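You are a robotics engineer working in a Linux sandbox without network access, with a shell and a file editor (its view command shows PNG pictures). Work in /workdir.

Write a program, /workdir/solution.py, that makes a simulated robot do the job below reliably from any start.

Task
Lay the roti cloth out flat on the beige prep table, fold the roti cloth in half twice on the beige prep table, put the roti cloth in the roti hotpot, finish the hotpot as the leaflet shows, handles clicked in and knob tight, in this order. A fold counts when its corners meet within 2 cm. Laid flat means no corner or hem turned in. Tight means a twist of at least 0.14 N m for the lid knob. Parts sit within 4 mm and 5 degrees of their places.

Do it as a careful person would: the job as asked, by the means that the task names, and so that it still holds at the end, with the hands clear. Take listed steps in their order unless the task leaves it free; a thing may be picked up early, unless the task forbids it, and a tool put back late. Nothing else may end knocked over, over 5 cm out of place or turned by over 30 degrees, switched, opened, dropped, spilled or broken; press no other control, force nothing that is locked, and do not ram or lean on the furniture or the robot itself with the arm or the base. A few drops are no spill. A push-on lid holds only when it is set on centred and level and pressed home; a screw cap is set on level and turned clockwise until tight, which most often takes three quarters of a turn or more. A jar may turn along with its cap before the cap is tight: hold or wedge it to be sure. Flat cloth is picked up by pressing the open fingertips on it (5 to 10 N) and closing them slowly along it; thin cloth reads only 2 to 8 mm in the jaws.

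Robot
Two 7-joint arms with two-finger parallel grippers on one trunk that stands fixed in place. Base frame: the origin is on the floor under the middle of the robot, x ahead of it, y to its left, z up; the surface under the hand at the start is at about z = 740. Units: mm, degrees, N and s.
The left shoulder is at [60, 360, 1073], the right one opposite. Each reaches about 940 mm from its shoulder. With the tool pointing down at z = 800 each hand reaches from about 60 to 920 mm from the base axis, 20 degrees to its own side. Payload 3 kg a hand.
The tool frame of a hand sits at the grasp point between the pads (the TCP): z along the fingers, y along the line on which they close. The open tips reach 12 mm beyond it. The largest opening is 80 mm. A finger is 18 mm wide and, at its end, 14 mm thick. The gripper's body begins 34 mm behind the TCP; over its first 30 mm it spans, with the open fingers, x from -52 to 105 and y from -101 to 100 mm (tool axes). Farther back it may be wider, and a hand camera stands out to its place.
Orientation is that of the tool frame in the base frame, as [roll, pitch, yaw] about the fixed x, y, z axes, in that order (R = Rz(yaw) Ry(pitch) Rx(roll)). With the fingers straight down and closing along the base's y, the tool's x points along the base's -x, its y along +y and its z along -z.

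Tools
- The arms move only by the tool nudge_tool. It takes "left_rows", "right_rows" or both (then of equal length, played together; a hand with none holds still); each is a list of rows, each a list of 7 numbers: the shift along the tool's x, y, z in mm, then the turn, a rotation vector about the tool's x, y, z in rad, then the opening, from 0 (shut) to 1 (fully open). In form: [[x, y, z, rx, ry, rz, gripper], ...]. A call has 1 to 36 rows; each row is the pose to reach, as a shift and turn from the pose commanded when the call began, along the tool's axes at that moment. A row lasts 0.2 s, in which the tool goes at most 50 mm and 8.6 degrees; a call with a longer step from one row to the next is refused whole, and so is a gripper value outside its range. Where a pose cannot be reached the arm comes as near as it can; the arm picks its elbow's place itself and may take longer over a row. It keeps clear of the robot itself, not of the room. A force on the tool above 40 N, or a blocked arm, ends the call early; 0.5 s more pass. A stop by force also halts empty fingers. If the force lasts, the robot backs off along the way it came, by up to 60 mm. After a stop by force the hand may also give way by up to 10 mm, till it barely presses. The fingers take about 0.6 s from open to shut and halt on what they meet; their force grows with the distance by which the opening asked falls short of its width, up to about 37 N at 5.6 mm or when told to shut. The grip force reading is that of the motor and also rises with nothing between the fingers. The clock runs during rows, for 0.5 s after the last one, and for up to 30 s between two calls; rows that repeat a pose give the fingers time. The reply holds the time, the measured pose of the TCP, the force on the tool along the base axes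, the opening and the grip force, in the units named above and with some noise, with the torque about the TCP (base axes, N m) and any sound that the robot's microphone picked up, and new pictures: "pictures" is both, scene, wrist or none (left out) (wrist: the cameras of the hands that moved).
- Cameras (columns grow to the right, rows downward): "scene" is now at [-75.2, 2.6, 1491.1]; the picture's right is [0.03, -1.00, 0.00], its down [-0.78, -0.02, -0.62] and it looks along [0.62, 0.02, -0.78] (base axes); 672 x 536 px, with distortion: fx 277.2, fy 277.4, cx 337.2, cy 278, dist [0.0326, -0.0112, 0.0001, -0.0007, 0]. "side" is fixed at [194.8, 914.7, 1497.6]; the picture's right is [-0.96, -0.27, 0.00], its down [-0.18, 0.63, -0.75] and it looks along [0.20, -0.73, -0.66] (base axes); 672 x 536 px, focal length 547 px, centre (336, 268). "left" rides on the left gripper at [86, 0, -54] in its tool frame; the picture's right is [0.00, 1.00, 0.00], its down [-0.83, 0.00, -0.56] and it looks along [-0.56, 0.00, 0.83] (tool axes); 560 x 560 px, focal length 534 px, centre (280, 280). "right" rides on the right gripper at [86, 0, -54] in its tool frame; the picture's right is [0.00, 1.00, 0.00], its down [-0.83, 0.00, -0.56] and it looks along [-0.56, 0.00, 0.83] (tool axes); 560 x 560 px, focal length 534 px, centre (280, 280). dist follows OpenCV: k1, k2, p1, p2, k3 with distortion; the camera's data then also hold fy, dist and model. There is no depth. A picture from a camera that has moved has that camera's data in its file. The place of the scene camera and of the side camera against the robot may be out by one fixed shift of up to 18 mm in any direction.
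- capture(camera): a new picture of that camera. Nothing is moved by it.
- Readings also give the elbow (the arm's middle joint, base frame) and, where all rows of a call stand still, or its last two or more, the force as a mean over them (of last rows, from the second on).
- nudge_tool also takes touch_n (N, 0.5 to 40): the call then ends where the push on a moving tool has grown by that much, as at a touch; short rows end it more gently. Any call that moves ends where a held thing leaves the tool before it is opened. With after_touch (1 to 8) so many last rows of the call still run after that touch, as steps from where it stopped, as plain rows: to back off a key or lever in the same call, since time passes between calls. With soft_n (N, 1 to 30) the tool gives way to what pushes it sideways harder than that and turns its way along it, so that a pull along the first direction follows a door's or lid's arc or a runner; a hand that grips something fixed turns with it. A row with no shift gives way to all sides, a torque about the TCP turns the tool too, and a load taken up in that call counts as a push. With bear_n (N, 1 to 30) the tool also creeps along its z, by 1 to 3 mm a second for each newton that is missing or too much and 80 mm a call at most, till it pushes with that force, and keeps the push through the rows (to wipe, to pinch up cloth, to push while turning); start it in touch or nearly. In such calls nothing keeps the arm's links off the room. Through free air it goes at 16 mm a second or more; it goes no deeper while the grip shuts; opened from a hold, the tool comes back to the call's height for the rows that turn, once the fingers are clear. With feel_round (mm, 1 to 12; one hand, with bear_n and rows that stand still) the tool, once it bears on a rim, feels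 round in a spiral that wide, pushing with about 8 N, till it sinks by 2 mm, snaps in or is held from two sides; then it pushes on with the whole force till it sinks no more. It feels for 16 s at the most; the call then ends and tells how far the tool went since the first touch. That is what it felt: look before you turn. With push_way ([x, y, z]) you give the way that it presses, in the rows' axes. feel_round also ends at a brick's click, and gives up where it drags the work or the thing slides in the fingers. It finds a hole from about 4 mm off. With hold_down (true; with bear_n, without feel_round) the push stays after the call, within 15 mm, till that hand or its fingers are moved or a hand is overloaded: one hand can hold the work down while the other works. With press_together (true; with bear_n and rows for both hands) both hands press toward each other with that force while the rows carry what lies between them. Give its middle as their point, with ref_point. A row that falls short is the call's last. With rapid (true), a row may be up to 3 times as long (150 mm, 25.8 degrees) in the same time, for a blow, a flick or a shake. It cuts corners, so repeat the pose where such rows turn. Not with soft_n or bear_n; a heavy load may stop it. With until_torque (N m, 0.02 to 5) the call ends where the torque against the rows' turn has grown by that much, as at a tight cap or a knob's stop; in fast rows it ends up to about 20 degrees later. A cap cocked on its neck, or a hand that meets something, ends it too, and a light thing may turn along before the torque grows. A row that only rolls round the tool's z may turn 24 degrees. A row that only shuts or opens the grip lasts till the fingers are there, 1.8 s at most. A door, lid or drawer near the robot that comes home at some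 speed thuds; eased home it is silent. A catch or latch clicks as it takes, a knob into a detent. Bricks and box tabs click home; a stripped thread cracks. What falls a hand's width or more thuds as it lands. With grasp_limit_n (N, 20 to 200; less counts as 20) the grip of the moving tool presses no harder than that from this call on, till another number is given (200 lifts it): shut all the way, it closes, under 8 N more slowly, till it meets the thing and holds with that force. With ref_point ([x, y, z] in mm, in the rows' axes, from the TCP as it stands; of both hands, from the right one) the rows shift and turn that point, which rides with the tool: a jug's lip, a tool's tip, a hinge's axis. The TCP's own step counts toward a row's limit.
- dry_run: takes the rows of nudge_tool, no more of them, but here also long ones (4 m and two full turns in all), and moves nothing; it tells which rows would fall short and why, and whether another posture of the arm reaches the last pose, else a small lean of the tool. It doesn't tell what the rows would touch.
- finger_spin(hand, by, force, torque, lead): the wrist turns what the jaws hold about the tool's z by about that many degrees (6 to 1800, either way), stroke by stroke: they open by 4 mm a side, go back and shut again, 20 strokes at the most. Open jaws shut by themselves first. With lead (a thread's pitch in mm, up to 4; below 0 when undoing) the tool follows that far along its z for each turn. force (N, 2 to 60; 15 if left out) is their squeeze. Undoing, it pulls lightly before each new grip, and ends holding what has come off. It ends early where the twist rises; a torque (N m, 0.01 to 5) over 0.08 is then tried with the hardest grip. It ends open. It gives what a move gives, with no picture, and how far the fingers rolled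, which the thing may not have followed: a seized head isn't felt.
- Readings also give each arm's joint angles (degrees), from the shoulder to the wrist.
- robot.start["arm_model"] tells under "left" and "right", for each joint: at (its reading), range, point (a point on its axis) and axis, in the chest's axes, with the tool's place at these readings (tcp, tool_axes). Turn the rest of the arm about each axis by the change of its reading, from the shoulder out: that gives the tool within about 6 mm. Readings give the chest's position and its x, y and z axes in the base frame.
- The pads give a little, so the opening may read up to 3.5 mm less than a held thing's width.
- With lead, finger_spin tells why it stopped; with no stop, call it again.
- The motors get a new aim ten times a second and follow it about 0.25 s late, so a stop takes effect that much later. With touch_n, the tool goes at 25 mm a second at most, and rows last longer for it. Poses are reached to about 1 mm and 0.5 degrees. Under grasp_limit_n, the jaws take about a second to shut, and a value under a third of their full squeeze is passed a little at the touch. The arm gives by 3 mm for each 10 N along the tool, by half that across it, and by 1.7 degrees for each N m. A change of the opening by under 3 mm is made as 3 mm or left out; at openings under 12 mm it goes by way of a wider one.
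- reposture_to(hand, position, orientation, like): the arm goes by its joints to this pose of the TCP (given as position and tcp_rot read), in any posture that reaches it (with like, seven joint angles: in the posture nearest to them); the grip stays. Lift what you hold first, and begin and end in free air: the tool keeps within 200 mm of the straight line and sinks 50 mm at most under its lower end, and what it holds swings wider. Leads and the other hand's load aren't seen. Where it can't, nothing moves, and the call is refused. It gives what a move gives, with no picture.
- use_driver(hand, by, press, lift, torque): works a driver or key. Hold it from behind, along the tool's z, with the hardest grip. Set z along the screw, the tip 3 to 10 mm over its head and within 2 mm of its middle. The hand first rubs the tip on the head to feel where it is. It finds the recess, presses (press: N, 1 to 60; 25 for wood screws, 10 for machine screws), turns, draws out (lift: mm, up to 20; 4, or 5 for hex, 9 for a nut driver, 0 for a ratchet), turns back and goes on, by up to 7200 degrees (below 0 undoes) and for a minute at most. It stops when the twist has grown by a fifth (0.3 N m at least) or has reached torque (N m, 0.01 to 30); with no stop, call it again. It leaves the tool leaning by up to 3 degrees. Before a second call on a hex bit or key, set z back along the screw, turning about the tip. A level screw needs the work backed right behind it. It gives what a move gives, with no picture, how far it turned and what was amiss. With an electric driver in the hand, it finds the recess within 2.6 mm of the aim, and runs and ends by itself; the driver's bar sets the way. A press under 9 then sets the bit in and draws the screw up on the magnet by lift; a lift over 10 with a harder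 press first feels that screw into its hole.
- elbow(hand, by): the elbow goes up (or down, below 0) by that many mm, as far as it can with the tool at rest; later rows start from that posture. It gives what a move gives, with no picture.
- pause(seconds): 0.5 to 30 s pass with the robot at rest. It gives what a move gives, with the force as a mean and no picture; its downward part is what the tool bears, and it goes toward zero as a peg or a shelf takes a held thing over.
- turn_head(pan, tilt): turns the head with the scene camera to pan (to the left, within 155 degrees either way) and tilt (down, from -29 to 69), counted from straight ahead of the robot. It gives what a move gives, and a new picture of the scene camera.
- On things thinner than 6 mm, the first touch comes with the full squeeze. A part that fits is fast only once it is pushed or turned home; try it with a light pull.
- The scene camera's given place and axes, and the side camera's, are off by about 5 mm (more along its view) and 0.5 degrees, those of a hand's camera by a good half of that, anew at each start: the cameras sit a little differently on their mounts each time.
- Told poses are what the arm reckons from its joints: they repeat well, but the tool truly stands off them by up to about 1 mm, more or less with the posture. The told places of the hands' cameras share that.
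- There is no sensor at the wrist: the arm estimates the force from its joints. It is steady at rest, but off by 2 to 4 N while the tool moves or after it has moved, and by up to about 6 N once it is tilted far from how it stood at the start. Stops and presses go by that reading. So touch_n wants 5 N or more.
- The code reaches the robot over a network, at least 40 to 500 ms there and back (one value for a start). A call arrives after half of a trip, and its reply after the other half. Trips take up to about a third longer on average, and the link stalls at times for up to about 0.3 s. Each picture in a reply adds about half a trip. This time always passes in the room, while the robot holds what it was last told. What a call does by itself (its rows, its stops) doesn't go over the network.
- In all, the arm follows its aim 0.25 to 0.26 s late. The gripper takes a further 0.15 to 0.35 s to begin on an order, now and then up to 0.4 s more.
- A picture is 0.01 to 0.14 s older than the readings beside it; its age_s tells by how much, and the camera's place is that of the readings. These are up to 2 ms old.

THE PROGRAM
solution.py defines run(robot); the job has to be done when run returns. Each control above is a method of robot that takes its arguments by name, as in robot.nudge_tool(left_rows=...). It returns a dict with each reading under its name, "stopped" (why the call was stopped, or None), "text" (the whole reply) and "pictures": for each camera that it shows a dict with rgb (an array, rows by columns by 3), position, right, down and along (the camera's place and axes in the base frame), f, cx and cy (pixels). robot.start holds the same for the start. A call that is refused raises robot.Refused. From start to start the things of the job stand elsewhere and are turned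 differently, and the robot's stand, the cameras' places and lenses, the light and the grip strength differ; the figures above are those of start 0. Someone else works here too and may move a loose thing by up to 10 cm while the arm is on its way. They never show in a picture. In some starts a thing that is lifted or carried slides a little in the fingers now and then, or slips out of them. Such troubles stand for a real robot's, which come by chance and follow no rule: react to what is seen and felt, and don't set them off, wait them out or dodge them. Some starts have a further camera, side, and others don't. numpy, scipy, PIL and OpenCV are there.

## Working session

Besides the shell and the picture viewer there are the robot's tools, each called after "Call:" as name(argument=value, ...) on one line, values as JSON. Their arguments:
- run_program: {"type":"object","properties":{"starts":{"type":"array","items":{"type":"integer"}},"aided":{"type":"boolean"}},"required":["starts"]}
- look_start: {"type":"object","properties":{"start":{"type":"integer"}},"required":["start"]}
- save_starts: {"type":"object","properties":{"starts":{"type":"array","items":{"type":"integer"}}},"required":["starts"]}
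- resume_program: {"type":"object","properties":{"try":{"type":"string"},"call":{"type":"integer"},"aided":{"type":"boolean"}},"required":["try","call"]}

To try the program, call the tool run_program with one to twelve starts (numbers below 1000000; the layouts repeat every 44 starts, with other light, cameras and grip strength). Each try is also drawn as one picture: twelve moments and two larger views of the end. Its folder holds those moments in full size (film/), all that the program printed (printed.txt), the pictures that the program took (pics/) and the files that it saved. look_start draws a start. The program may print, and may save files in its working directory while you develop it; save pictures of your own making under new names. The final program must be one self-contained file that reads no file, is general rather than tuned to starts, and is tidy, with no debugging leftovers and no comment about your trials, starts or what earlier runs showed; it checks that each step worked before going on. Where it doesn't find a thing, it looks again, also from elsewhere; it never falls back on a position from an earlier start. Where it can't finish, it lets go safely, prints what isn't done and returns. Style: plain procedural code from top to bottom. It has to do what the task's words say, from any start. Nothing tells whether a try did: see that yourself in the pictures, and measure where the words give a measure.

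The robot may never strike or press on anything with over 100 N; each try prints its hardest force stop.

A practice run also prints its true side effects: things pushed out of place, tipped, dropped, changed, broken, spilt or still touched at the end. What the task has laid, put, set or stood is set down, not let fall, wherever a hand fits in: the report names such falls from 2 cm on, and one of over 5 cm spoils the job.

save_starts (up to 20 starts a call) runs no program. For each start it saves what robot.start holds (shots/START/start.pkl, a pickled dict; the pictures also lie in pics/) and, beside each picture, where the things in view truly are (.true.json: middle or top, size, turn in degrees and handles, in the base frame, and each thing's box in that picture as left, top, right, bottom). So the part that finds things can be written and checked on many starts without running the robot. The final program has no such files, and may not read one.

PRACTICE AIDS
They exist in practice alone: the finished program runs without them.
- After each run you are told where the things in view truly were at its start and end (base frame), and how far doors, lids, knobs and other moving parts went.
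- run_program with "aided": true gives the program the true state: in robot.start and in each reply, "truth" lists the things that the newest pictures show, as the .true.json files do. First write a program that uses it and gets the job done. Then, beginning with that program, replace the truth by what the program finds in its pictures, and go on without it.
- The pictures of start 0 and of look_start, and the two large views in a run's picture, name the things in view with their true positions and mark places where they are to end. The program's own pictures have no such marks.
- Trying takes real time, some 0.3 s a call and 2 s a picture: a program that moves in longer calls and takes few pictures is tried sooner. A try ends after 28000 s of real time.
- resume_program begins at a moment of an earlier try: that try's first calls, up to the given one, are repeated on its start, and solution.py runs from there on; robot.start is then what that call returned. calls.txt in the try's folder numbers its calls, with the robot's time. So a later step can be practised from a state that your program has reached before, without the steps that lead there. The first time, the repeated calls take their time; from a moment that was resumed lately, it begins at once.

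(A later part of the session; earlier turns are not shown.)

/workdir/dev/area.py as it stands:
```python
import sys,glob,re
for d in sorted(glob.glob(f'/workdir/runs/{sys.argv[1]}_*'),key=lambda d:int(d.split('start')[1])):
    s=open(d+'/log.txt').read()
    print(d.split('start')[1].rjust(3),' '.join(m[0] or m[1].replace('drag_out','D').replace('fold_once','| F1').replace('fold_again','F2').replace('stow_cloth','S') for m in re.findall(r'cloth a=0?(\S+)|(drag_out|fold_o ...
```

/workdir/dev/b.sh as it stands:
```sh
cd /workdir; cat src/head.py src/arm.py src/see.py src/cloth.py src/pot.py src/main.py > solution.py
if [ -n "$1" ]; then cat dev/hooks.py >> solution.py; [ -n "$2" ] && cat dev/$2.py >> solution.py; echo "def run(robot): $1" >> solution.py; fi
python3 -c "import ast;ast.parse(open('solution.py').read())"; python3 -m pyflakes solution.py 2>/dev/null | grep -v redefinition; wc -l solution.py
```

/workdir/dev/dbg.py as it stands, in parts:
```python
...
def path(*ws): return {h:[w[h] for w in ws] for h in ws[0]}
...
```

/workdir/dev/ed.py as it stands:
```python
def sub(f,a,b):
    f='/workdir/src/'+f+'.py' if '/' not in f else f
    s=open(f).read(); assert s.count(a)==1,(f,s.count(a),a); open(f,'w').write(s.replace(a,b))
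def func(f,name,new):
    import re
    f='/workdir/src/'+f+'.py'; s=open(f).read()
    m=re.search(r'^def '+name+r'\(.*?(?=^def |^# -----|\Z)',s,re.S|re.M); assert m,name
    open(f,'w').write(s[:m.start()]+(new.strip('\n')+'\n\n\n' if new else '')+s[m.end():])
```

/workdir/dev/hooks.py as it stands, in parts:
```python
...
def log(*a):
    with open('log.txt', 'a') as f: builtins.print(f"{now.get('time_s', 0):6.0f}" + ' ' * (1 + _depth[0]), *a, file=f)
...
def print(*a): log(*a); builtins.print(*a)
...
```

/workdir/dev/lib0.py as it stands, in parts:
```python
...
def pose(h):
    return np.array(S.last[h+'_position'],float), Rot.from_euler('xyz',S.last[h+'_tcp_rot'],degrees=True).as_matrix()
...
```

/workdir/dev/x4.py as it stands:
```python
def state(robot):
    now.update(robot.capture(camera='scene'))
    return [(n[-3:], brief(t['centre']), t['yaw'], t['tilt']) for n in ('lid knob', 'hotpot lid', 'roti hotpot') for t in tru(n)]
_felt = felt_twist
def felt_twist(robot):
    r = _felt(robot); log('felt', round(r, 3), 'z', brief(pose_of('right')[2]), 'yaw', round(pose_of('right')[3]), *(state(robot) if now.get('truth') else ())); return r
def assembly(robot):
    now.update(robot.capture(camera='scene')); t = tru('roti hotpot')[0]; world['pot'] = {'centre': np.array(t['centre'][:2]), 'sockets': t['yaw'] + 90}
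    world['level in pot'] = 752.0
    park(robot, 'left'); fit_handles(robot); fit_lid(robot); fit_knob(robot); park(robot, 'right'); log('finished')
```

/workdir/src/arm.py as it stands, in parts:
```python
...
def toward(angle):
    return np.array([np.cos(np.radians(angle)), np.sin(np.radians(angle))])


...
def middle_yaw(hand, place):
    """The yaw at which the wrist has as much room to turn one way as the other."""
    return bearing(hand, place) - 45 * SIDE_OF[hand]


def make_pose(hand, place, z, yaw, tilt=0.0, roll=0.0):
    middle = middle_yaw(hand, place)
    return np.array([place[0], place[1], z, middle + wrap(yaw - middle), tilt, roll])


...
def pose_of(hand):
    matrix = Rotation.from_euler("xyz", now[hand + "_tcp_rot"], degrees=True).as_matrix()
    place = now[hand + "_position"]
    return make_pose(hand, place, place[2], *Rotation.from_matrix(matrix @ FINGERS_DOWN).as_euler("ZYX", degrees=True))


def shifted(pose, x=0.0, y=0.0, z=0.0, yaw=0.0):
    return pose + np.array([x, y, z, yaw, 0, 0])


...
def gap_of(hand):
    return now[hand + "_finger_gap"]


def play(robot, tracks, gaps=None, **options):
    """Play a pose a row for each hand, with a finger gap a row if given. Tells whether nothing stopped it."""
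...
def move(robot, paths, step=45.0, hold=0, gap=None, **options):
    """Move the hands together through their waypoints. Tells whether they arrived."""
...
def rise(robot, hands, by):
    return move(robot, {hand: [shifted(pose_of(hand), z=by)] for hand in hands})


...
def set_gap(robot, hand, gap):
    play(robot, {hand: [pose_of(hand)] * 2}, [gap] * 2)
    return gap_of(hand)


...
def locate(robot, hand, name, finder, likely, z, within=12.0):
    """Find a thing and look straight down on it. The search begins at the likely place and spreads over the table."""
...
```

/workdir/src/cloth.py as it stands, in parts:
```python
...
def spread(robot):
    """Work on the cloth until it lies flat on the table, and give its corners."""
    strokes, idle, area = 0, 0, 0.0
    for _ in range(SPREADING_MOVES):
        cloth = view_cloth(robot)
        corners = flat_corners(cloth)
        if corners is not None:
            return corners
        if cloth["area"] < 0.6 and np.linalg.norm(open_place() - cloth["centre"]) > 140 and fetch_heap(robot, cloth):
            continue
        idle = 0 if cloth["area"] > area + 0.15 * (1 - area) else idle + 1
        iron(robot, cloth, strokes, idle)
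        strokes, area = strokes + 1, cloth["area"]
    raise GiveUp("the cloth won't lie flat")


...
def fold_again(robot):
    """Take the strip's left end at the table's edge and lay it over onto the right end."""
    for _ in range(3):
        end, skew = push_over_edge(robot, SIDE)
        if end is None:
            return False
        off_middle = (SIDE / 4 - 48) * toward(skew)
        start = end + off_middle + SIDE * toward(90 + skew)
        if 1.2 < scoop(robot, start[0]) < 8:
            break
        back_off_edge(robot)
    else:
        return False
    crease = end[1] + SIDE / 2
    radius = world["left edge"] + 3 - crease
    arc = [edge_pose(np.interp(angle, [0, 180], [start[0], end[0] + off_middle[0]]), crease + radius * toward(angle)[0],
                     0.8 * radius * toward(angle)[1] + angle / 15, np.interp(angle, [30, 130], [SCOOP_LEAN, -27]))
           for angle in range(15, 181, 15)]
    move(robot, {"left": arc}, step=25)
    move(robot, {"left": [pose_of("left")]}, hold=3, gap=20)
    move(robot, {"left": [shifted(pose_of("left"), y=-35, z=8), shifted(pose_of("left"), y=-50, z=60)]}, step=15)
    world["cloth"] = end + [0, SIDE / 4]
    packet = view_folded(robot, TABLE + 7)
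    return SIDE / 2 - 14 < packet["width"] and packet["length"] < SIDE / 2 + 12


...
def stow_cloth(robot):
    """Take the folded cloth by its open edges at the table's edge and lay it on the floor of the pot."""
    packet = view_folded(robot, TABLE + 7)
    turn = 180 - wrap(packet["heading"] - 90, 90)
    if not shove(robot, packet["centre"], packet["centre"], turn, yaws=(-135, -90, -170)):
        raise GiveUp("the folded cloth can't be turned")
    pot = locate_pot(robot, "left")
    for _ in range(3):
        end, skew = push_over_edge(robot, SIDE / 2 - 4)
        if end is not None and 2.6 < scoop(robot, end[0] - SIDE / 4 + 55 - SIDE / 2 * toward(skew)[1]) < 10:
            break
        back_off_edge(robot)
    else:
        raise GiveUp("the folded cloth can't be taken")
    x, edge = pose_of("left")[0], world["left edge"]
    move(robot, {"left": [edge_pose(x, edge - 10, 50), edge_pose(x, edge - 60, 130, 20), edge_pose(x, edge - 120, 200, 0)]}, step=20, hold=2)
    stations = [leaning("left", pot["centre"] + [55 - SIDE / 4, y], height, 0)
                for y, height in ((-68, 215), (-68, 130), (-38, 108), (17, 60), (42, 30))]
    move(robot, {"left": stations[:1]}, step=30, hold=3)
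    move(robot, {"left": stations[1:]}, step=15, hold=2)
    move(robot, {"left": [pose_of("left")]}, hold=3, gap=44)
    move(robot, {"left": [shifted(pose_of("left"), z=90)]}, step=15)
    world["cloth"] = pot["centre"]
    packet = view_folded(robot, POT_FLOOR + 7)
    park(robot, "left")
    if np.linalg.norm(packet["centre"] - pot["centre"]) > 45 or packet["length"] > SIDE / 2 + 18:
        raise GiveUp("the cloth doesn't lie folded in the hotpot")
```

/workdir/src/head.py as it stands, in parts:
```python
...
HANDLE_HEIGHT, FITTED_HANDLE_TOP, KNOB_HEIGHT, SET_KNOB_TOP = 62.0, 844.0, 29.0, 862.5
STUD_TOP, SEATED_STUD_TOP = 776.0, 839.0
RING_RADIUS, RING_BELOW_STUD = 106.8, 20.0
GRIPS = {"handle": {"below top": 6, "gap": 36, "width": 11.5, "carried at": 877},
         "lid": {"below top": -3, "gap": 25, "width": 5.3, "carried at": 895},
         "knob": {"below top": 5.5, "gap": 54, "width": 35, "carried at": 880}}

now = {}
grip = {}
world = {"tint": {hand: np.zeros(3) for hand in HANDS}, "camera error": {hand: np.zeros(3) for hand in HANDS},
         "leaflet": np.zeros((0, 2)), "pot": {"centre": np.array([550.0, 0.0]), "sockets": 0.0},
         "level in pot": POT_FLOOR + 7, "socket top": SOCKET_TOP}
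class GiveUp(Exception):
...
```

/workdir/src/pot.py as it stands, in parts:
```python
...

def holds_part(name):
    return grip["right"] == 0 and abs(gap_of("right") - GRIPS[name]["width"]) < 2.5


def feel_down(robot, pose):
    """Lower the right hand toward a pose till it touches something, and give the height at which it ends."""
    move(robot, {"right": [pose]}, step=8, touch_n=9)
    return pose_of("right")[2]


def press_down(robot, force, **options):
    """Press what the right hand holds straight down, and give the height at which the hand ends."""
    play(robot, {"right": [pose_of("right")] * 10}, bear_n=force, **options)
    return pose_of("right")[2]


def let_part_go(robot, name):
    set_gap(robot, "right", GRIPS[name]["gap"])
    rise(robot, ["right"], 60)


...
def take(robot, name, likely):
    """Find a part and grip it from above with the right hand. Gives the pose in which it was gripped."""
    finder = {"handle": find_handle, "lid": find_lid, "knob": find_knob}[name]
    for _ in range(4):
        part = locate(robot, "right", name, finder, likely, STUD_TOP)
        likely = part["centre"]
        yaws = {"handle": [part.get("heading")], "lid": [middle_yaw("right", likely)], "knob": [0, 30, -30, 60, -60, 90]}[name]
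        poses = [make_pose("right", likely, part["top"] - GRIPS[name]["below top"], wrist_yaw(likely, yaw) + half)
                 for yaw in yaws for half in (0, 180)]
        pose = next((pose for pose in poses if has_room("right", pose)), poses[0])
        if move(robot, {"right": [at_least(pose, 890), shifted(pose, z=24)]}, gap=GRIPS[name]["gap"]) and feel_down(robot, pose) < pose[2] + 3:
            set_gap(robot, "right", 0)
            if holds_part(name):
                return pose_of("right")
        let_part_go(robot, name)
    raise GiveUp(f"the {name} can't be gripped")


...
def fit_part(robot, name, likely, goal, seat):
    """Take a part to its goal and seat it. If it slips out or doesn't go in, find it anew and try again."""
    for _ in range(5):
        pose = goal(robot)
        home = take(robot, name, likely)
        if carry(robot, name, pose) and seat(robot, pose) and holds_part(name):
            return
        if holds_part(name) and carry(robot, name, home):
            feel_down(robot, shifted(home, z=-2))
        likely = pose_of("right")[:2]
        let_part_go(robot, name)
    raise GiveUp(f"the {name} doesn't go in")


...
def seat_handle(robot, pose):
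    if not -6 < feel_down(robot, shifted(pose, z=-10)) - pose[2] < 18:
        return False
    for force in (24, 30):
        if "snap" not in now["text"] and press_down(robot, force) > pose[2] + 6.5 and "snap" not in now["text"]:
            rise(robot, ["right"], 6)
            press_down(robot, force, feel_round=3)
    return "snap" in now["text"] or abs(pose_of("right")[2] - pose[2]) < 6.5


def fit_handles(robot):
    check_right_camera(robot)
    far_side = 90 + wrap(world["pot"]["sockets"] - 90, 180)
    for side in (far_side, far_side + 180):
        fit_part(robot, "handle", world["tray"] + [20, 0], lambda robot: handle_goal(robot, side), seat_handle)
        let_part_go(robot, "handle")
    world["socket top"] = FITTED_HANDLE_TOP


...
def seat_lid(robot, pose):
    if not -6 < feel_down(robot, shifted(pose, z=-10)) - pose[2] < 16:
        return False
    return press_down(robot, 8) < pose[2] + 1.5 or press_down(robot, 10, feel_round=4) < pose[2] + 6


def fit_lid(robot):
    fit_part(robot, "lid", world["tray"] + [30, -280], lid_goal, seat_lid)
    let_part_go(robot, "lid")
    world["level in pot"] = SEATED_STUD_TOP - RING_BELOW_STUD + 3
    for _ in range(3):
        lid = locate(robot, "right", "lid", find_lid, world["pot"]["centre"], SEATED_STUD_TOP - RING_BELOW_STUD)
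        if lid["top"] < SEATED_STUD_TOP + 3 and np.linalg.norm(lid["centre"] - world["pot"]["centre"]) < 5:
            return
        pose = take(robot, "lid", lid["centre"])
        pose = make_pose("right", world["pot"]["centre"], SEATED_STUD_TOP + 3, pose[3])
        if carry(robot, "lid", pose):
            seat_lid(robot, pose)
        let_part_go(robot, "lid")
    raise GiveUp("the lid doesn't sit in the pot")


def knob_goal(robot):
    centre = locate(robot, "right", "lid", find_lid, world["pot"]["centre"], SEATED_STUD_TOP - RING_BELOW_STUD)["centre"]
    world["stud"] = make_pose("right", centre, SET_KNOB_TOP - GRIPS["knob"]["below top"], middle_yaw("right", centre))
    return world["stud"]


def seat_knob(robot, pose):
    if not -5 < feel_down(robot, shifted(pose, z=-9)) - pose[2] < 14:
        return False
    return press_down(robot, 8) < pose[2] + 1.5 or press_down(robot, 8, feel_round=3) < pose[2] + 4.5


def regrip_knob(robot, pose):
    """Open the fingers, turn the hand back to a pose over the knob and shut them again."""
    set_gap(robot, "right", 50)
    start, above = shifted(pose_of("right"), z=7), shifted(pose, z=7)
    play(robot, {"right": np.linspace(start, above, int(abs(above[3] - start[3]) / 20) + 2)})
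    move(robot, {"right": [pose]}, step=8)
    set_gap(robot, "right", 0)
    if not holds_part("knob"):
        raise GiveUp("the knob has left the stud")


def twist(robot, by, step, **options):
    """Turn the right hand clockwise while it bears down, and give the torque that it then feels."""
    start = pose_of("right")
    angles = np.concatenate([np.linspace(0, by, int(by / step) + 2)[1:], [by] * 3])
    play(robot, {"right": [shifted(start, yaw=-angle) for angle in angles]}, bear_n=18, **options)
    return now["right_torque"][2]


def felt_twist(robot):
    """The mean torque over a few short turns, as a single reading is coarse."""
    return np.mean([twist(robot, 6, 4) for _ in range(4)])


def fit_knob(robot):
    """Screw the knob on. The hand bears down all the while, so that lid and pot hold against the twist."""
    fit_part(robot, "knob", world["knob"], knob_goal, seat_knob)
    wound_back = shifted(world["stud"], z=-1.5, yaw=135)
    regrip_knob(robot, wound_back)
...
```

```bash
cd /workdir; for s in 12 10; do echo == $s; grep -E 'felt|!!|SHORT|repost|# ?[0-9]+ lid' runs/069_start$s/log.txt | grep -v 'force on the tool changed' | sed 's/stopped in row//; s/(right hand)//; s/; the commanded pose.*//; s/(call [0-9]*)//' | tr -s ' ' | cut -c1-170; done; ls runs/069_start46/film; python3 -c "
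import cv2,glob,numpy as np
f=sorted(glob.glob('runs/069_start46/film/*.png'))
cv2.imwrite('dev/v.png',np.vstack([np.hstack([cv2.imread(x) for x in f[i:i+2]]) for i in (8,10)]))"
```

```text
== 12
 48 !! heard: snap 
 80 !! heard: snap 
 87 MOVE SHORT {'right': ('[666,-131,883.9,63.2,0,0.3]', '[666.2,-130.4,896.3,63.7,-0.2,-0.2]', '[25.2,30.4,-5,104.7,3.8,45.3,-45]')}
 98 #14 lid {centre:[551.1,-644.6] top:775.8} ('err', '[0.1,-0.6]', 173.0)
 130 #15 lid {centre:[533.8,-67.1] top:839.2} ('err', '[0.8,-0.1]', -124.0)
 132 #16 lid {centre:[533.6,-67.2] top:838.9} ('err', '[0.6,-0.2]', -124.0)
 169 felt 0.078 z 855 yaw 187 ('nob', '[534,-67,847]', -26.0, 0) ('lid', '[534,-67,821]', -125.0, 0) ('pot', '[532,-66,775]', 64.0, 0)
 181 felt 0.082 z 853.9 yaw -67 ('nob', '[535,-67,847]', 80.0, 0) ('lid', '[535,-67,821]', -125.0, 0) ('pot', '[533,-66,775]', 64.0, 0)
 200 felt 0.078 z 853.7 yaw -43 ('nob', '[535,-66,846]', -176.0, 0) ('lid', '[535,-66,821]', -125.0, 0) ('pot', '[533,-66,775]', 64.0, 0)
 220 felt 0.023 z 854.6 yaw -42 ('nob', '[535,-67,845]', -69.0, 0) ('lid', '[535,-67,821]', -125.0, 0) ('pot', '[533,-66,775]', 64.0, 0)
 228 !! 13 : the torque grew by the amount asked
 241 felt 0.0 z 854.7 yaw -42 ('nob', '[535,-67,845]', 37.0, 0) ('lid', '[535,-67,821]', -125.0, 0) ('pot', '[534,-66,775]', 64.0, 0)
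 250 !! 3 : the torque grew by the amount asked
 258 felt 0.56 z 852 yaw 139 ('nob', '[536,-65,845]', -11.0, 0) ('lid', '[536,-65,821]', -134.0, 0) ('pot', '[534,-66,775]', 64.0, 0)
 265 felt 0.525 z 849.5 yaw 115 ('nob', '[536,-66,845]', -17.0, 0) ('lid', '[536,-66,821]', -140.0, 0) ('pot', '[534,-66,775]', 64.0, 0)
== 10
 47 !! heard: snap 
 78 !! heard: snap 
 84 MOVE SHORT {'right': ('[687.5,-76.3,880.8,81.4,-0.3,-0.1]', '[689,-76.4,895.5,81.4,-0.3,-0.6]', '[28.6,37,-5,94,4.2,49,-59.5]')}
 94 #14 lid {centre:[485.4,-623.3] top:774.4} ('err', '[-0.6,0.7]', 178.0)
 124 #15 lid {centre:[539.7,-54.7] top:837.6} ('err', '[-1.3,0.3]', -118.0)
 125 #16 lid {centre:[540,-55.5] top:837.5} ('err', '[-1,-0.5]', -118.0)
 162 felt -0.057 z 855.3 yaw 188 ('nob', '[542,-55,847]', -34.0, 0) ('lid', '[542,-55,821]', -118.0, 0) ('pot', '[542,-54,775]', -99.0, 0)
 173 felt -0.058 z 854.1 yaw -66 ('nob', '[542,-54,847]', 71.0, 0) ('lid', '[542,-54,821]', -118.0, 0) ('pot', '[542,-54,775]', -99.0, 0)
 192 felt 0.01 z 854.4 yaw -42 ('nob', '[543,-54,846]', 177.0, 0) ('lid', '[543,-54,821]', -118.0, 0) ('pot', '[542,-54,775]', -99.0, 0)
 212 felt -0.03 z 854.2 yaw -42 ('nob', '[542,-54,845]', -78.0, 0) ('lid', '[542,-54,821]', -118.0, 0) ('pot', '[542,-54,775]', -99.0, 0)
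 231 felt -0.028 z 854 yaw -42 ('nob', '[542,-55,845]', 31.0, 0) ('lid', '[542,-55,821]', -118.0, 0) ('pot', '[542,-54,775]', -99.0, 0)
 238 !! 3 : the torque grew by the amount asked
 246 felt 0.412 z 852 yaw 152 ('nob', '[544,-53,845]', -11.0, 0) ('lid', '[544,-53,821]', -119.0, 0) ('pot', '[542,-54,775]', -99.0, 0)
 253 felt 0.655 z 850 yaw 128 ('nob', '[545,-54,845]', -21.0, 0) ('lid', '[545,-54,821]', -129.0, 0) ('pot', '[542,-54,775]', -99.0, 0)
00_0s.png
01_13s.png
02_42s.png
03_63s.png
04_92s.png
05_115s.png
06_165s.png
07_198s.png
08_224s.png
09_262s.png
10_308s.png
11_325s.png
```

View /workdir/dev/v.png

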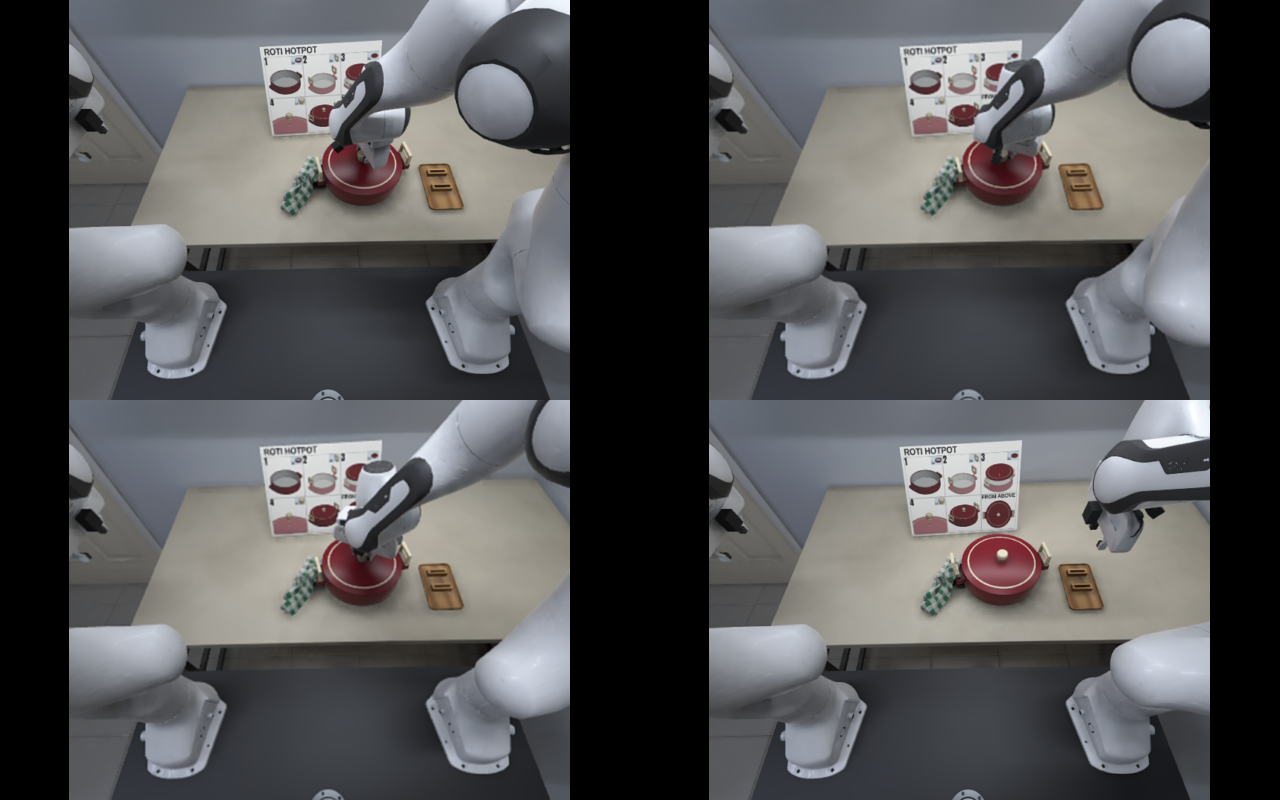

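```bash
cd /workdir; python3 - <<'E'
import sys; sys.path.insert(0,'/workdir/dev')
from ed import *
sub('head','"carried at": 877','"carried at": 885'); sub('head','"carried at": 895','"carried at": 903'); sub('head','"carried at": 880','"carried at": 890')
func('pot','holds_part','''
def holds_part(name):
    return grip["right"] == 0 and gap_of("right") > GRIPS[name]["width"] / 2
''')
sub('pot','''            set_gap(robot, "right", 0)
            if holds_part(name):
                return pose_of("right")''','''            if abs(set_gap(robot, "right", 0) - GRIPS[name]["width"]) < 2.5:
                return pose_of("right")''')
sub('pot','''    set_gap(robot, "right", GRIPS[name]["gap"])
    rise(robot, ["right"], 60)''','''    set_gap(robot, "right", GRIPS[name]["gap"])
    rise(robot, ["right"], 70)''')
sub('pot','shifted(pose, z=-10)) - pose[2] < 18','shifted(pose, z=-10)) - pose[2] < 23')
sub('pot','shifted(pose, z=-10)) - pose[2] < 16','shifted(pose, z=-10)) - pose[2] < 22')
sub('pot','''    return press_down(robot, 8) < pose[2] + 1.5 or press_down(robot, 10, feel_round=4) < pose[2] + 6
''','''    if press_down(robot, 8) > pose[2] + 2.5:
        press_down(robot, 10, feel_round=4)
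    return True
''')
s=open('/workdir/src/pot.py').read()
s=s[:s.index('def knob_goal')]+'''def knob_goal(robot):
    centre = locate(robot, "right", "lid", find_lid, world["pot"]["centre"], SEATED_STUD_TOP - RING_BELOW_STUD)["centre"]
    return make_pose("right", centre, SET_KNOB_TOP - GRIPS["knob"]["below top"], middle_yaw("right", centre))


def regrip_knob(robot, pose):
    """Open the fingers, turn the hand back to a pose over the knob and shut them again."""
    set_gap(robot, "right", 50)
    start, above = shifted(pose_of("right"), z=7), shifted(pose, z=7)
    play(robot, {"right": np.linspace(start, above, int(abs(above[3] - start[3]) / 20) + 3)})
    move(robot, {"right": [pose]}, step=8)
    return abs(set_gap(robot, "right", 0) - GRIPS["knob"]["width"]) < 2.5


def twist(robot, by, step, **options):
    """Turn the right hand clockwise, bearing down so that lid and pot hold still, and give the torque that it feels."""
    start = pose_of("right")
    angles = np.concatenate([np.linspace(0, by, int(by / step) + 2)[1:], [by] * 3])
    play(robot, {"right": [shifted(start, yaw=-angle) for angle in angles]}, bear_n=17, **options)
    return now["right_torque"][2]


def felt_twist(robot):
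    """The mean torque over a few short turns, as a single reading is coarse."""
    return np.mean([twist(robot, 6, 4) for _ in range(4)])


def screw_knob(robot, pose):
    """Set the knob on the stud and turn it until the twist has risen well over that of the loose knob."""
    if not -5 < feel_down(robot, shifted(pose, z=-9)) - pose[2] < 22:
        return False
    if press_down(robot, 8) > pose[2] + 1.5:
        press_down(robot, 8, feel_round=3)
    loose = []
    for _ in range(10):
        if not regrip_knob(robot, shifted(pose, z=-1.5, yaw=135)):
            set_gap(robot, "right", GRIPS["knob"]["gap"])
            return False
        loose = loose or [felt_twist(robot)]
        twist(robot, 230, 23, until_torque=0.3)
        torque = felt_twist(robot)
        if torque > np.median(loose) + 0.27:
            return True
        loose.append(torque)
    let_part_go(robot, "knob")
    raise GiveUp("the knob doesn't come tight")


def fit_knob(robot):
    fit_part(robot, "knob", world["knob"], knob_goal, screw_knob)


'''
open('/workdir/src/pot.py','w').write(s)
sub('pot','''seat(robot, pose) and holds_part(name):
            return
''','''seat(robot, pose) and holds_part(name):
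            return let_part_go(robot, name)
''')
sub('pot','''seat_handle)
        let_part_go(robot, "handle")
''','''seat_handle)
''')
sub('pot','''seat_lid)
    let_part_go(robot, "lid")
''','''seat_lid)
''')
sub('cloth','crease + radius * toward(angle)[0],','crease + radius * toward(angle)[0] + angle / 16,')
sub('cloth','((-68, 215), (-68, 130), (-38, 108), (17, 60), (42, 30))','((-80, 215), (-80, 130), (-52, 108), (2, 60), (27, 30))')
sub('cloth','''        idle = 0 if cloth["area"] > area + 0.15 * (1 - area) else idle + 1
''','''        idle = 0 if cloth["area"] > area + 0.15 * (1 - area) else idle + 1
''')
E
sed -i 's/^def assembly/def full(robot): pass\ndef assembly/' dev/x4.py; sh dev/b.sh "dev(robot)" x4
```

```text
1303 solution.py
```

Call:
run_program(starts=[2,3,4,5,7,11,22,29], aided=true)

```text
start 2: the program ran to its end; ended at 337 s after 123 calls; force stops 2, the hardest at 40 N; side effects: none; picture: runs/070_start2/film.png
truly, at the start (base frame, mm): roti cloth middle [456.0, 64.0, 763.0], its own corners [[363.0, 93.0, 741.0], [482.0, 95.0, 741.0], [580.0, 89.0, 741.0], [436.0, -8.0, 798.0]], 29% lying open; beige prep table top [645.0, -180.0, 740.0], turned -90.0 degrees; roti hotpot top [498.0, -133.0, 752.0], turned -164.0 degrees; roti hotpot middle [498.0, -133.0, 775.0], turned -164.0 degrees; hotpot lid middle [427.0, -714.0, 758.0], turned 55.0 degrees; lid knob middle [385.0, -400.0, 758.0], turned -90.0 degrees; hotpot handle middle [433.0, -400.0, 778.0], turned -90.0 degrees; hotpot handle middle [497.0, -400.0, 778.0], turned -90.0 degrees; handle tray middle [445.0, -400.0, 750.0], turned -90.0 degrees; hotpot leaflet middle [811.0, -6.0, 873.0], turned -87.0 degrees
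truly, at the end (base frame, mm): roti cloth middle [502.0, -195.0, 764.0], its own corners [[450.0, -244.0, 796.0], [421.0, -163.0, 753.0], [427.0, -178.0, 761.0], [469.0, -251.0, 799.0]], 23% lying open; beige prep table top [645.0, -180.0, 740.0], turned -90.0 degrees; roti hotpot top [500.0, -135.0, 752.0], turned -165.0 degrees; roti hotpot middle [500.0, -135.0, 775.0], turned -165.0 degrees; hotpot lid middle [427.0, -714.0, 758.0], turned 55.0 degrees; lid knob middle [385.0, -400.0, 758.0], turned -90.0 degrees; hotpot handle middle [433.0, -400.0, 778.0], turned -90.0 degrees; hotpot handle middle [497.0, -400.0, 778.0], turned -90.0 degrees; handle tray middle [445.0, -400.0, 750.0], turned -90.0 degrees
Stopped: the cloth doesn't lie folded in the hotpot. Not done: put the cloth in the hotpot, click the handles in, put the lid on, screw the knob tight.

start 3: the program ran to its end; ended at 611 s after 234 calls; force stops 1, the hardest at 40 N; side effects: none; picture: runs/070_start3/film.png
truly, at the start (base frame, mm): roti cloth middle [624.0, 142.0, 755.0], its own corners [[542.0, 174.0, 741.0], [634.0, 204.0, 741.0], [758.0, 170.0, 747.0], [700.0, 97.0, 756.0]], 26% lying open; beige prep table top [795.0, -130.0, 740.0], turned -90.0 degrees; roti hotpot top [611.0, -30.0, 752.0], turned -100.0 degrees; roti hotpot middle [611.0, -30.0, 775.0], turned -100.0 degrees; hotpot lid middle [685.0, -647.0, 758.0], turned -152.0 degrees; lid knob middle [508.0, -288.0, 758.0], turned -99.0 degrees; hotpot handle middle [556.0, -296.0, 778.0], turned -99.0 degrees; hotpot handle middle [619.0, -306.0, 778.0], turned -99.0 degrees; handle tray middle [568.0, -298.0, 750.0], turned -99.0 degrees
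truly, at the end (base frame, mm): roti cloth middle [614.0, -29.0, 755.0], its own corners [[547.0, 15.0, 761.0], [552.0, 36.0, 755.0], [548.0, 39.0, 753.0], [551.0, 43.0, 753.0]], 28% lying open; beige prep table top [795.0, -130.0, 740.0], turned -90.0 degrees; roti hotpot top [616.0, -33.0, 752.0], turned -100.0 degrees; roti hotpot middle [616.0, -33.0, 775.0], turned -100.0 degrees; hotpot lid middle [617.0, -32.0, 821.0], turned -97.0 degrees; lid knob middle [617.0, -32.0, 845.0], turned -24.0 degrees; hotpot handle middle [469.0, -8.0, 813.0], turned -100.0 degrees; hotpot handle middle [762.0, -58.0, 813.0], turned -100.0 degrees; handle tray middle [568.0, -298.0, 750.0], turned -99.0 degrees
The cloth lies folded in the hotpot, and the hotpot is finished.

start 4: the program ran to its end; ended at 525 s after 225 calls; force stops 0; side effects: none; picture: runs/070_start4/film.png
truly, at the start (base frame, mm): roti cloth middle [416.0, 126.0, 751.0], its own corners [[334.0, 155.0, 741.0], [404.0, 191.0, 741.0], [571.0, 117.0, 741.0], [396.0, 52.0, 741.0]], 37% lying open; beige prep table top [645.0, -180.0, 740.0], turned -90.0 degrees; roti hotpot top [454.0, -100.0, 752.0], turned 91.0 degrees; roti hotpot middle [454.0, -100.0, 775.0], turned 91.0 degrees; hotpot lid middle [473.0, -692.0, 758.0], turned 85.0 degrees; lid knob middle [384.0, -369.0, 758.0], turned -72.0 degrees; hotpot handle middle [430.0, -354.0, 778.0], turned -72.0 degrees; hotpot handle middle [491.0, -335.0, 778.0], turned -72.0 degrees; handle tray middle [442.0, -351.0, 750.0], turned -72.0 degrees; hotpot leaflet middle [803.0, -31.0, 873.0], turned -76.0 degrees; mould tray middle [900.0, 50.0, 1463.0], turned -90.0 degrees
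truly, at the end (base frame, mm): roti cloth middle [459.0, -92.0, 755.0], its own corners [[398.0, -24.0, 754.0], [398.0, -22.0, 753.0], [404.0, -21.0, 753.0], [400.0, -31.0, 757.0]], 27% lying open; beige prep table top [645.0, -180.0, 740.0], turned -90.0 degrees; roti hotpot top [460.0, -100.0, 752.0], turned 87.0 degrees; roti hotpot middle [460.0, -100.0, 775.0], turned 87.0 degrees; hotpot lid middle [461.0, -99.0, 821.0], turned 167.0 degrees; lid knob middle [461.0, -99.0, 845.0], turned 13.0 degrees; hotpot handle middle [608.0, -109.0, 813.0], turned -93.0 degrees; hotpot handle middle [311.0, -92.0, 813.0], turned -93.0 degrees; handle tray middle [442.0, -351.0, 750.0], turned -72.0 degrees
The cloth lies folded in the hotpot, and the hotpot is finished.

start 5: the program ran to its end; ended at 599 s after 227 calls; force stops 1, the hardest at 40 N; side effects: none; picture: runs/070_start5/film.png
truly, at the start (base frame, mm): roti cloth middle [552.0, 181.0, 753.0], its own corners [[446.0, 172.0, 741.0], [514.0, 250.0, 741.0], [675.0, 265.0, 741.0], [617.0, 69.0, 741.0]], 39% lying open; beige prep table top [645.0, -130.0, 740.0], turned -90.0 degrees; roti hotpot top [472.0, -30.0, 752.0], turned -146.0 degrees; roti hotpot middle [472.0, -30.0, 775.0], turned -146.0 degrees; hotpot lid middle [459.0, -643.0, 758.0], turned -175.0 degrees; lid knob middle [399.0, -344.0, 758.0], turned -97.0 degrees; hotpot handle middle [446.0, -349.0, 778.0], turned -97.0 degrees; hotpot handle middle [510.0, -356.0, 778.0], turned -97.0 degrees; handle tray middle [458.0, -350.0, 750.0], turned -97.0 degrees; hotpot leaflet middle [804.0, 44.0, 873.0], turned -90.0 degrees
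truly, at the end (base frame, mm): roti cloth middle [468.0, -18.0, 755.0], its own corners [[409.0, 52.0, 753.0], [403.0, 40.0, 755.0], [405.0, 51.0, 755.0], [410.0, 49.0, 754.0]], 27% lying open; beige prep table top [645.0, -130.0, 740.0], turned -90.0 degrees; roti hotpot top [472.0, -30.0, 752.0], turned -149.0 degrees; roti hotpot middle [472.0, -30.0, 775.0], turned -149.0 degrees; hotpot lid middle [473.0, -28.0, 821.0], turned -104.0 degrees; lid knob middle [473.0, -28.0, 845.0], turned -18.0 degrees; hotpot handle middle [549.0, -158.0, 813.0], turned -149.0 degrees; hotpot handle middle [395.0, 97.0, 813.0], turned -149.0 degrees; handle tray middle [458.0, -350.0, 750.0], turned -97.0 degrees
The cloth lies folded in the hotpot, and the hotpot is finished.

start 7: the program ran to its end; ended at 563 s after 235 calls; force stops 0; side effects: none; picture: runs/070_start7/film.png
truly, at the start (base frame, mm): roti cloth middle [613.0, 219.0, 751.0], its own corners [[511.0, 190.0, 741.0], [590.0, 274.0, 741.0], [706.0, 339.0, 741.0], [706.0, 157.0, 741.0]], 36% lying open; beige prep table top [745.0, -80.0, 740.0], turned -90.0 degrees; roti hotpot top [547.0, -14.0, 752.0], turned -6.0 degrees; roti hotpot middle [547.0, -14.0, 775.0], turned -6.0 degrees; hotpot lid middle [605.0, -573.0, 758.0], turned 43.0 degrees; lid knob middle [469.0, -280.0, 758.0], turned -89.0 degrees; hotpot handle middle [517.0, -279.0, 778.0], turned -89.0 degrees; hotpot handle middle [581.0, -278.0, 778.0], turned -89.0 degrees; handle tray middle [529.0, -279.0, 750.0], turned -89.0 degrees; hotpot leaflet middle [853.0, 91.0, 873.0], turned -98.0 degrees
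truly, at the end (base frame, mm): roti cloth middle [546.0, -8.0, 755.0], its own corners [[484.0, 52.0, 755.0], [486.0, 59.0, 755.0], [481.0, 61.0, 754.0], [485.0, 58.0, 753.0]], 27% lying open; beige prep table top [745.0, -80.0, 740.0], turned -90.0 degrees; roti hotpot top [549.0, -9.0, 752.0], turned -8.0 degrees; roti hotpot middle [549.0, -9.0, 775.0], turned -8.0 degrees; hotpot lid middle [551.0, -9.0, 821.0], turned 78.0 degrees; lid knob middle [551.0, -9.0, 845.0], turned -22.0 degrees; hotpot handle middle [570.0, 138.0, 813.0], turned -7.0 degrees; hotpot handle middle [528.0, -157.0, 813.0], turned 171.0 degrees; handle tray middle [529.0, -279.0, 750.0], turned -89.0 degrees
The cloth lies folded in the hotpot, and the hotpot is finished.

start 11: the program ran to its end; ended at 551 s after 229 calls; force stops 1, the hardest at 40 N; side effects: none; picture: runs/070_start11/film.png
truly, at the start (base frame, mm): roti cloth middle [599.0, 141.0, 752.0], its own corners [[510.0, 161.0, 741.0], [605.0, 184.0, 740.0], [747.0, 162.0, 741.0], [664.0, 58.0, 741.0]], 32% lying open; beige prep table top [795.0, -130.0, 740.0], turned -90.0 degrees; roti hotpot top [607.0, -68.0, 752.0], turned -82.0 degrees; roti hotpot middle [607.0, -68.0, 775.0], turned -82.0 degrees; hotpot lid middle [667.0, -611.0, 758.0], turned 103.0 degrees; lid knob middle [493.0, -318.0, 758.0], turned -79.0 degrees; hotpot handle middle [540.0, -309.0, 778.0], turned -79.0 degrees; hotpot handle middle [603.0, -297.0, 778.0], turned -79.0 degrees; handle tray middle [552.0, -307.0, 750.0], turned -79.0 degrees; hotpot leaflet middle [952.0, 53.0, 873.0], turned -81.0 degrees
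truly, at the end (base frame, mm): roti cloth middle [611.0, -66.0, 755.0], its own corners [[547.0, 1.0, 754.0], [550.0, 1.0, 753.0], [551.0, 3.0, 753.0], [550.0, -7.0, 755.0]], 27% lying open; beige prep table top [795.0, -130.0, 740.0], turned -90.0 degrees; roti hotpot top [614.0, -68.0, 752.0], turned -84.0 degrees; roti hotpot middle [614.0, -68.0, 775.0], turned -84.0 degrees; hotpot lid middle [616.0, -68.0, 821.0], turned 144.0 degrees; lid knob middle [616.0, -68.0, 845.0], turned -15.0 degrees; hotpot handle middle [762.0, -52.0, 813.0], turned -84.0 degrees; hotpot handle middle [466.0, -84.0, 813.0], turned -84.0 degrees; handle tray middle [552.0, -307.0, 750.0], turned -79.0 degrees
The cloth lies folded in the hotpot, and the hotpot is finished.

start 22: the program ran to its end; ended at 731 s after 293 calls; force stops 0; side effects: none; picture: runs/070_start22/film.png
truly, at the start (base frame, mm): roti cloth middle [590.0, 42.0, 757.0], its own corners [[505.0, 70.0, 741.0], [585.0, 113.0, 741.0], [705.0, 95.0, 748.0], [571.0, -25.0, 745.0]], 31% lying open; beige prep table top [795.0, -230.0, 740.0], turned -90.0 degrees; roti hotpot top [631.0, -157.0, 752.0], turned -98.0 degrees; roti hotpot middle [631.0, -157.0, 775.0], turned -98.0 degrees; hotpot lid middle [558.0, -669.0, 758.0], turned 6.0 degrees; lid knob middle [508.0, -415.0, 758.0], turned -91.0 degrees; hotpot handle middle [556.0, -416.0, 778.0], turned -91.0 degrees; hotpot handle middle [620.0, -417.0, 778.0], turned -91.0 degrees; handle tray middle [568.0, -416.0, 750.0], turned -91.0 degrees
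truly, at the end (base frame, mm): roti cloth middle [631.0, -153.0, 755.0], its own corners [[567.0, -158.0, 757.0], [568.0, -83.0, 758.0], [567.0, -82.0, 754.0], [571.0, -83.0, 753.0]], 27% lying open; beige prep table top [795.0, -230.0, 740.0], turned -90.0 degrees; roti hotpot top [633.0, -158.0, 752.0], turned -98.0 degrees; roti hotpot middle [633.0, -158.0, 775.0], turned -98.0 degrees; hotpot lid middle [635.0, -157.0, 821.0], turned 50.0 degrees; lid knob middle [635.0, -157.0, 845.0], turned -33.0 degrees; hotpot handle middle [485.0, -138.0, 813.0], turned -97.0 degrees; hotpot handle middle [781.0, -177.0, 813.0], turned -97.0 degrees; handle tray middle [568.0, -416.0, 750.0], turned -91.0 degrees
The cloth lies folded in the hotpot, and the hotpot is finished.

start 29: the program ran to its end; ended at 561 s after 246 calls; force stops 1, the hardest at 40 N; side effects: none; picture: runs/070_start29/film.png
truly, at the start (base frame, mm): roti cloth middle [490.0, 109.0, 752.0], its own corners [[412.0, 145.0, 741.0], [517.0, 176.0, 741.0], [629.0, 130.0, 743.0], [488.0, -16.0, 741.0]], 38% lying open; beige prep table top [695.0, -230.0, 740.0], turned -90.0 degrees; roti hotpot top [567.0, -166.0, 752.0], turned -91.0 degrees; roti hotpot middle [567.0, -166.0, 775.0], turned -91.0 degrees; hotpot lid middle [501.0, -714.0, 758.0], turned 156.0 degrees; lid knob middle [416.0, -405.0, 758.0], turned -88.0 degrees; hotpot handle middle [464.0, -404.0, 778.0], turned -88.0 degrees; hotpot handle middle [528.0, -401.0, 778.0], turned -88.0 degrees; handle tray middle [476.0, -403.0, 750.0], turned -88.0 degrees; hotpot leaflet middle [843.0, -47.0, 873.0], turned -90.0 degrees
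truly, at the end (base frame, mm): roti cloth middle [568.0, -175.0, 755.0], its own corners [[511.0, -105.0, 753.0], [508.0, -108.0, 755.0], [509.0, -105.0, 755.0], [512.0, -104.0, 754.0]], 26% lying open; roti hotpot top [571.0, -172.0, 752.0], turned -94.0 degrees; roti hotpot middle [571.0, -172.0, 775.0], turned -94.0 degrees; hotpot lid middle [573.0, -171.0, 821.0], turned -153.0 degrees; lid knob middle [573.0, -171.0, 845.0], turned -30.0 degrees; hotpot handle middle [422.0, -161.0, 813.0], turned -94.0 degrees; hotpot handle middle [720.0, -183.0, 813.0], turned -94.0 degrees; handle tray middle [476.0, -403.0, 750.0], turned -88.0 degrees
The cloth lies folded in the hotpot, and the hotpot is finished.
```

```bash
cd /workdir; python3 dev/area.py 070; cat > dev/c.py <<'E'
import sys,glob,re,numpy as np
from scipy.spatial.distance import pdist
for d in sorted(glob.glob(f'/workdir/runs/{sys.argv[1]}_*'),key=lambda d:int(d.split('start')[1])):
    out=[];ph=''
    for l in open(d+'/log.txt'):
        m=re.match(r'\s*\d+\s+(fold_once|fold_again|stow_cloth|spread|fit_handles)',l)
        if m: ph=m[1]; out.append({'fold_once':'|F1','fold_again':'|F2','stow_cloth':'|S','spread':'','fit_handles':'|H'}[ph])
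        m=re.search(r"#(\d+) cloth a=(\S+).*box \[(\S+)\] \('(\S+)', (\S+), (\S+)\)",l)
        if m and ph in('fold_again','stow_cloth'):
            c=np.array(eval(m[4])); D=np.sort(pdist(c)); b=eval(m[3])
            out.append(f"#{m[1]}:{b[0]:.0f}x{b[1]:.0f}:"+(f"({D[0]:.0f},{D[1]:.0f})" if D[-1]>200 else f"{D[-1]:.0f}"))
        m=re.search(r'!! (.{0,200})',l)
        if m and ('limit' in l or 'left the' in l or 'pop' in l or 'thud' in l): out.append('!'+('F' if 'limit' in l else 'SLIP' if 'left the' in l else m[1][:14])+re.search(r'call (\d+)',l)[1])
    print(d.split('start')[1].rjust(3),*out)
E
python3 dev/c.py 070
```

```text
  2 | F1 .28 .36 .39 .39 .62 .98 .49 F2 .49 .49 .25 S .25 .25 .24 !! !! .19 Stopped: the cloth doesn't lie folded in the hotpot. Not done: put the cloth in the hotpot, click the handles in, put the lid on, screw the knob tight. t= 337
  3 | F1 .25 .33 .52 .74 .98 .98 .51 F2 .51 .49 !! .25 S .25 .25 .24 .22 !! !! !! !! MOVE SHORT !! !! !! finished t= 611
  4 | F1 .36 .40 .55 .97 .50 F2 .50 .50 .25 S .25 .25 .25 .21 !! !! MOVE SHORT !! !! !! !! !! finished t= 525
  5 | F1 .36 .61 .96 .96 .50 F2 .50 .48 !! .25 S .25 .25 .23 .19 !! !! !! !! !! !! !! finished t= 599
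  7 | F1 .33 .43 .86 .99 .99 .50 F2 .50 .49 .25 S .25 .25 .24 .21 !! !! !! MOVE SHORT !! !! !! !! !! !! finished t= 563
 11 | F1 .31 .40 .61 .99 .99 .51 F2 .51 .50 !! .26 S .26 .26 .25 .21 !! MOVE SHORT !! !! !! !! !! finished t= 551
 22 | F1 .29 .43 .92 .94 .97 .97 .96 .99 .99 .99 .50 F2 .50 .48 .25 S .25 .25 .24 .20 !! !! !! !! MOVE SHORT !! !! !! finished t= 731
 29 | F1 .36 .36 .48 .73 .74 .98 .50 F2 .50 .47 !! .25 S .25 .25 .23 .20 !! !! !! !! !! MOVE SHORT !! !! !! finished t= 561
  2 |F1  |F2 #20:275x136:(5,10) #21:273x138:(6,9) #22:139x136:7 |S #23:139x136:7 #25:138x137:6 #26:139x134:6 !F112 !F115 #27:149x132:110
  3 |F1   |F2 #16:279x140:(6,8) #17:272x140:(6,13) !F76 #18:139x138:21 |S #19:140x137:21 #21:141x136:20 #22:137x136:21 #23:139x137:30 |H
  4 |F1  |F2 #15:276x138:(8,11) #16:274x139:(7,10) #17:140x137:6 |S #18:139x137:6 #20:140x138:7 #21:140x135:9 #22:137x136:11 |H
  5 |F1  |F2 #17:278x138:(7,8) #18:270x138:(7,8) !F68 #19:139x136:8 |S #20:139x137:8 #22:140x138:9 #23:139x136:12 #24:136x133:13 |H
  7 |F1   |F2 #13:278x138:(4,8) #14:270x139:(3,8) #15:138x136:10 |S #16:137x136:10 #18:139x138:9 #19:138x135:11 #20:136x133:9 |H !SLIP117
 11 |F1   |F2 #15:276x139:(9,9) #16:276x138:(8,9) !F69 #17:139x138:8 |S #18:139x138:8 #20:139x138:7 #21:139x137:8 #22:137x131:11 |H
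 22 |F1    |F2 #35:279x138:(5,8) #36:270x138:(7,7) #37:137x136:10 |S #38:137x135:10 #40:138x137:9 #41:137x135:11 #42:135x134:76 |H
 29 |F1  |F2 #19:279x138:(4,5) #20:269x138:(3,6) !F82 #21:137x137:5 |S #22:137x136:5 #24:137x137:3 #25:137x134:12 #26:134x133:6 |H
```

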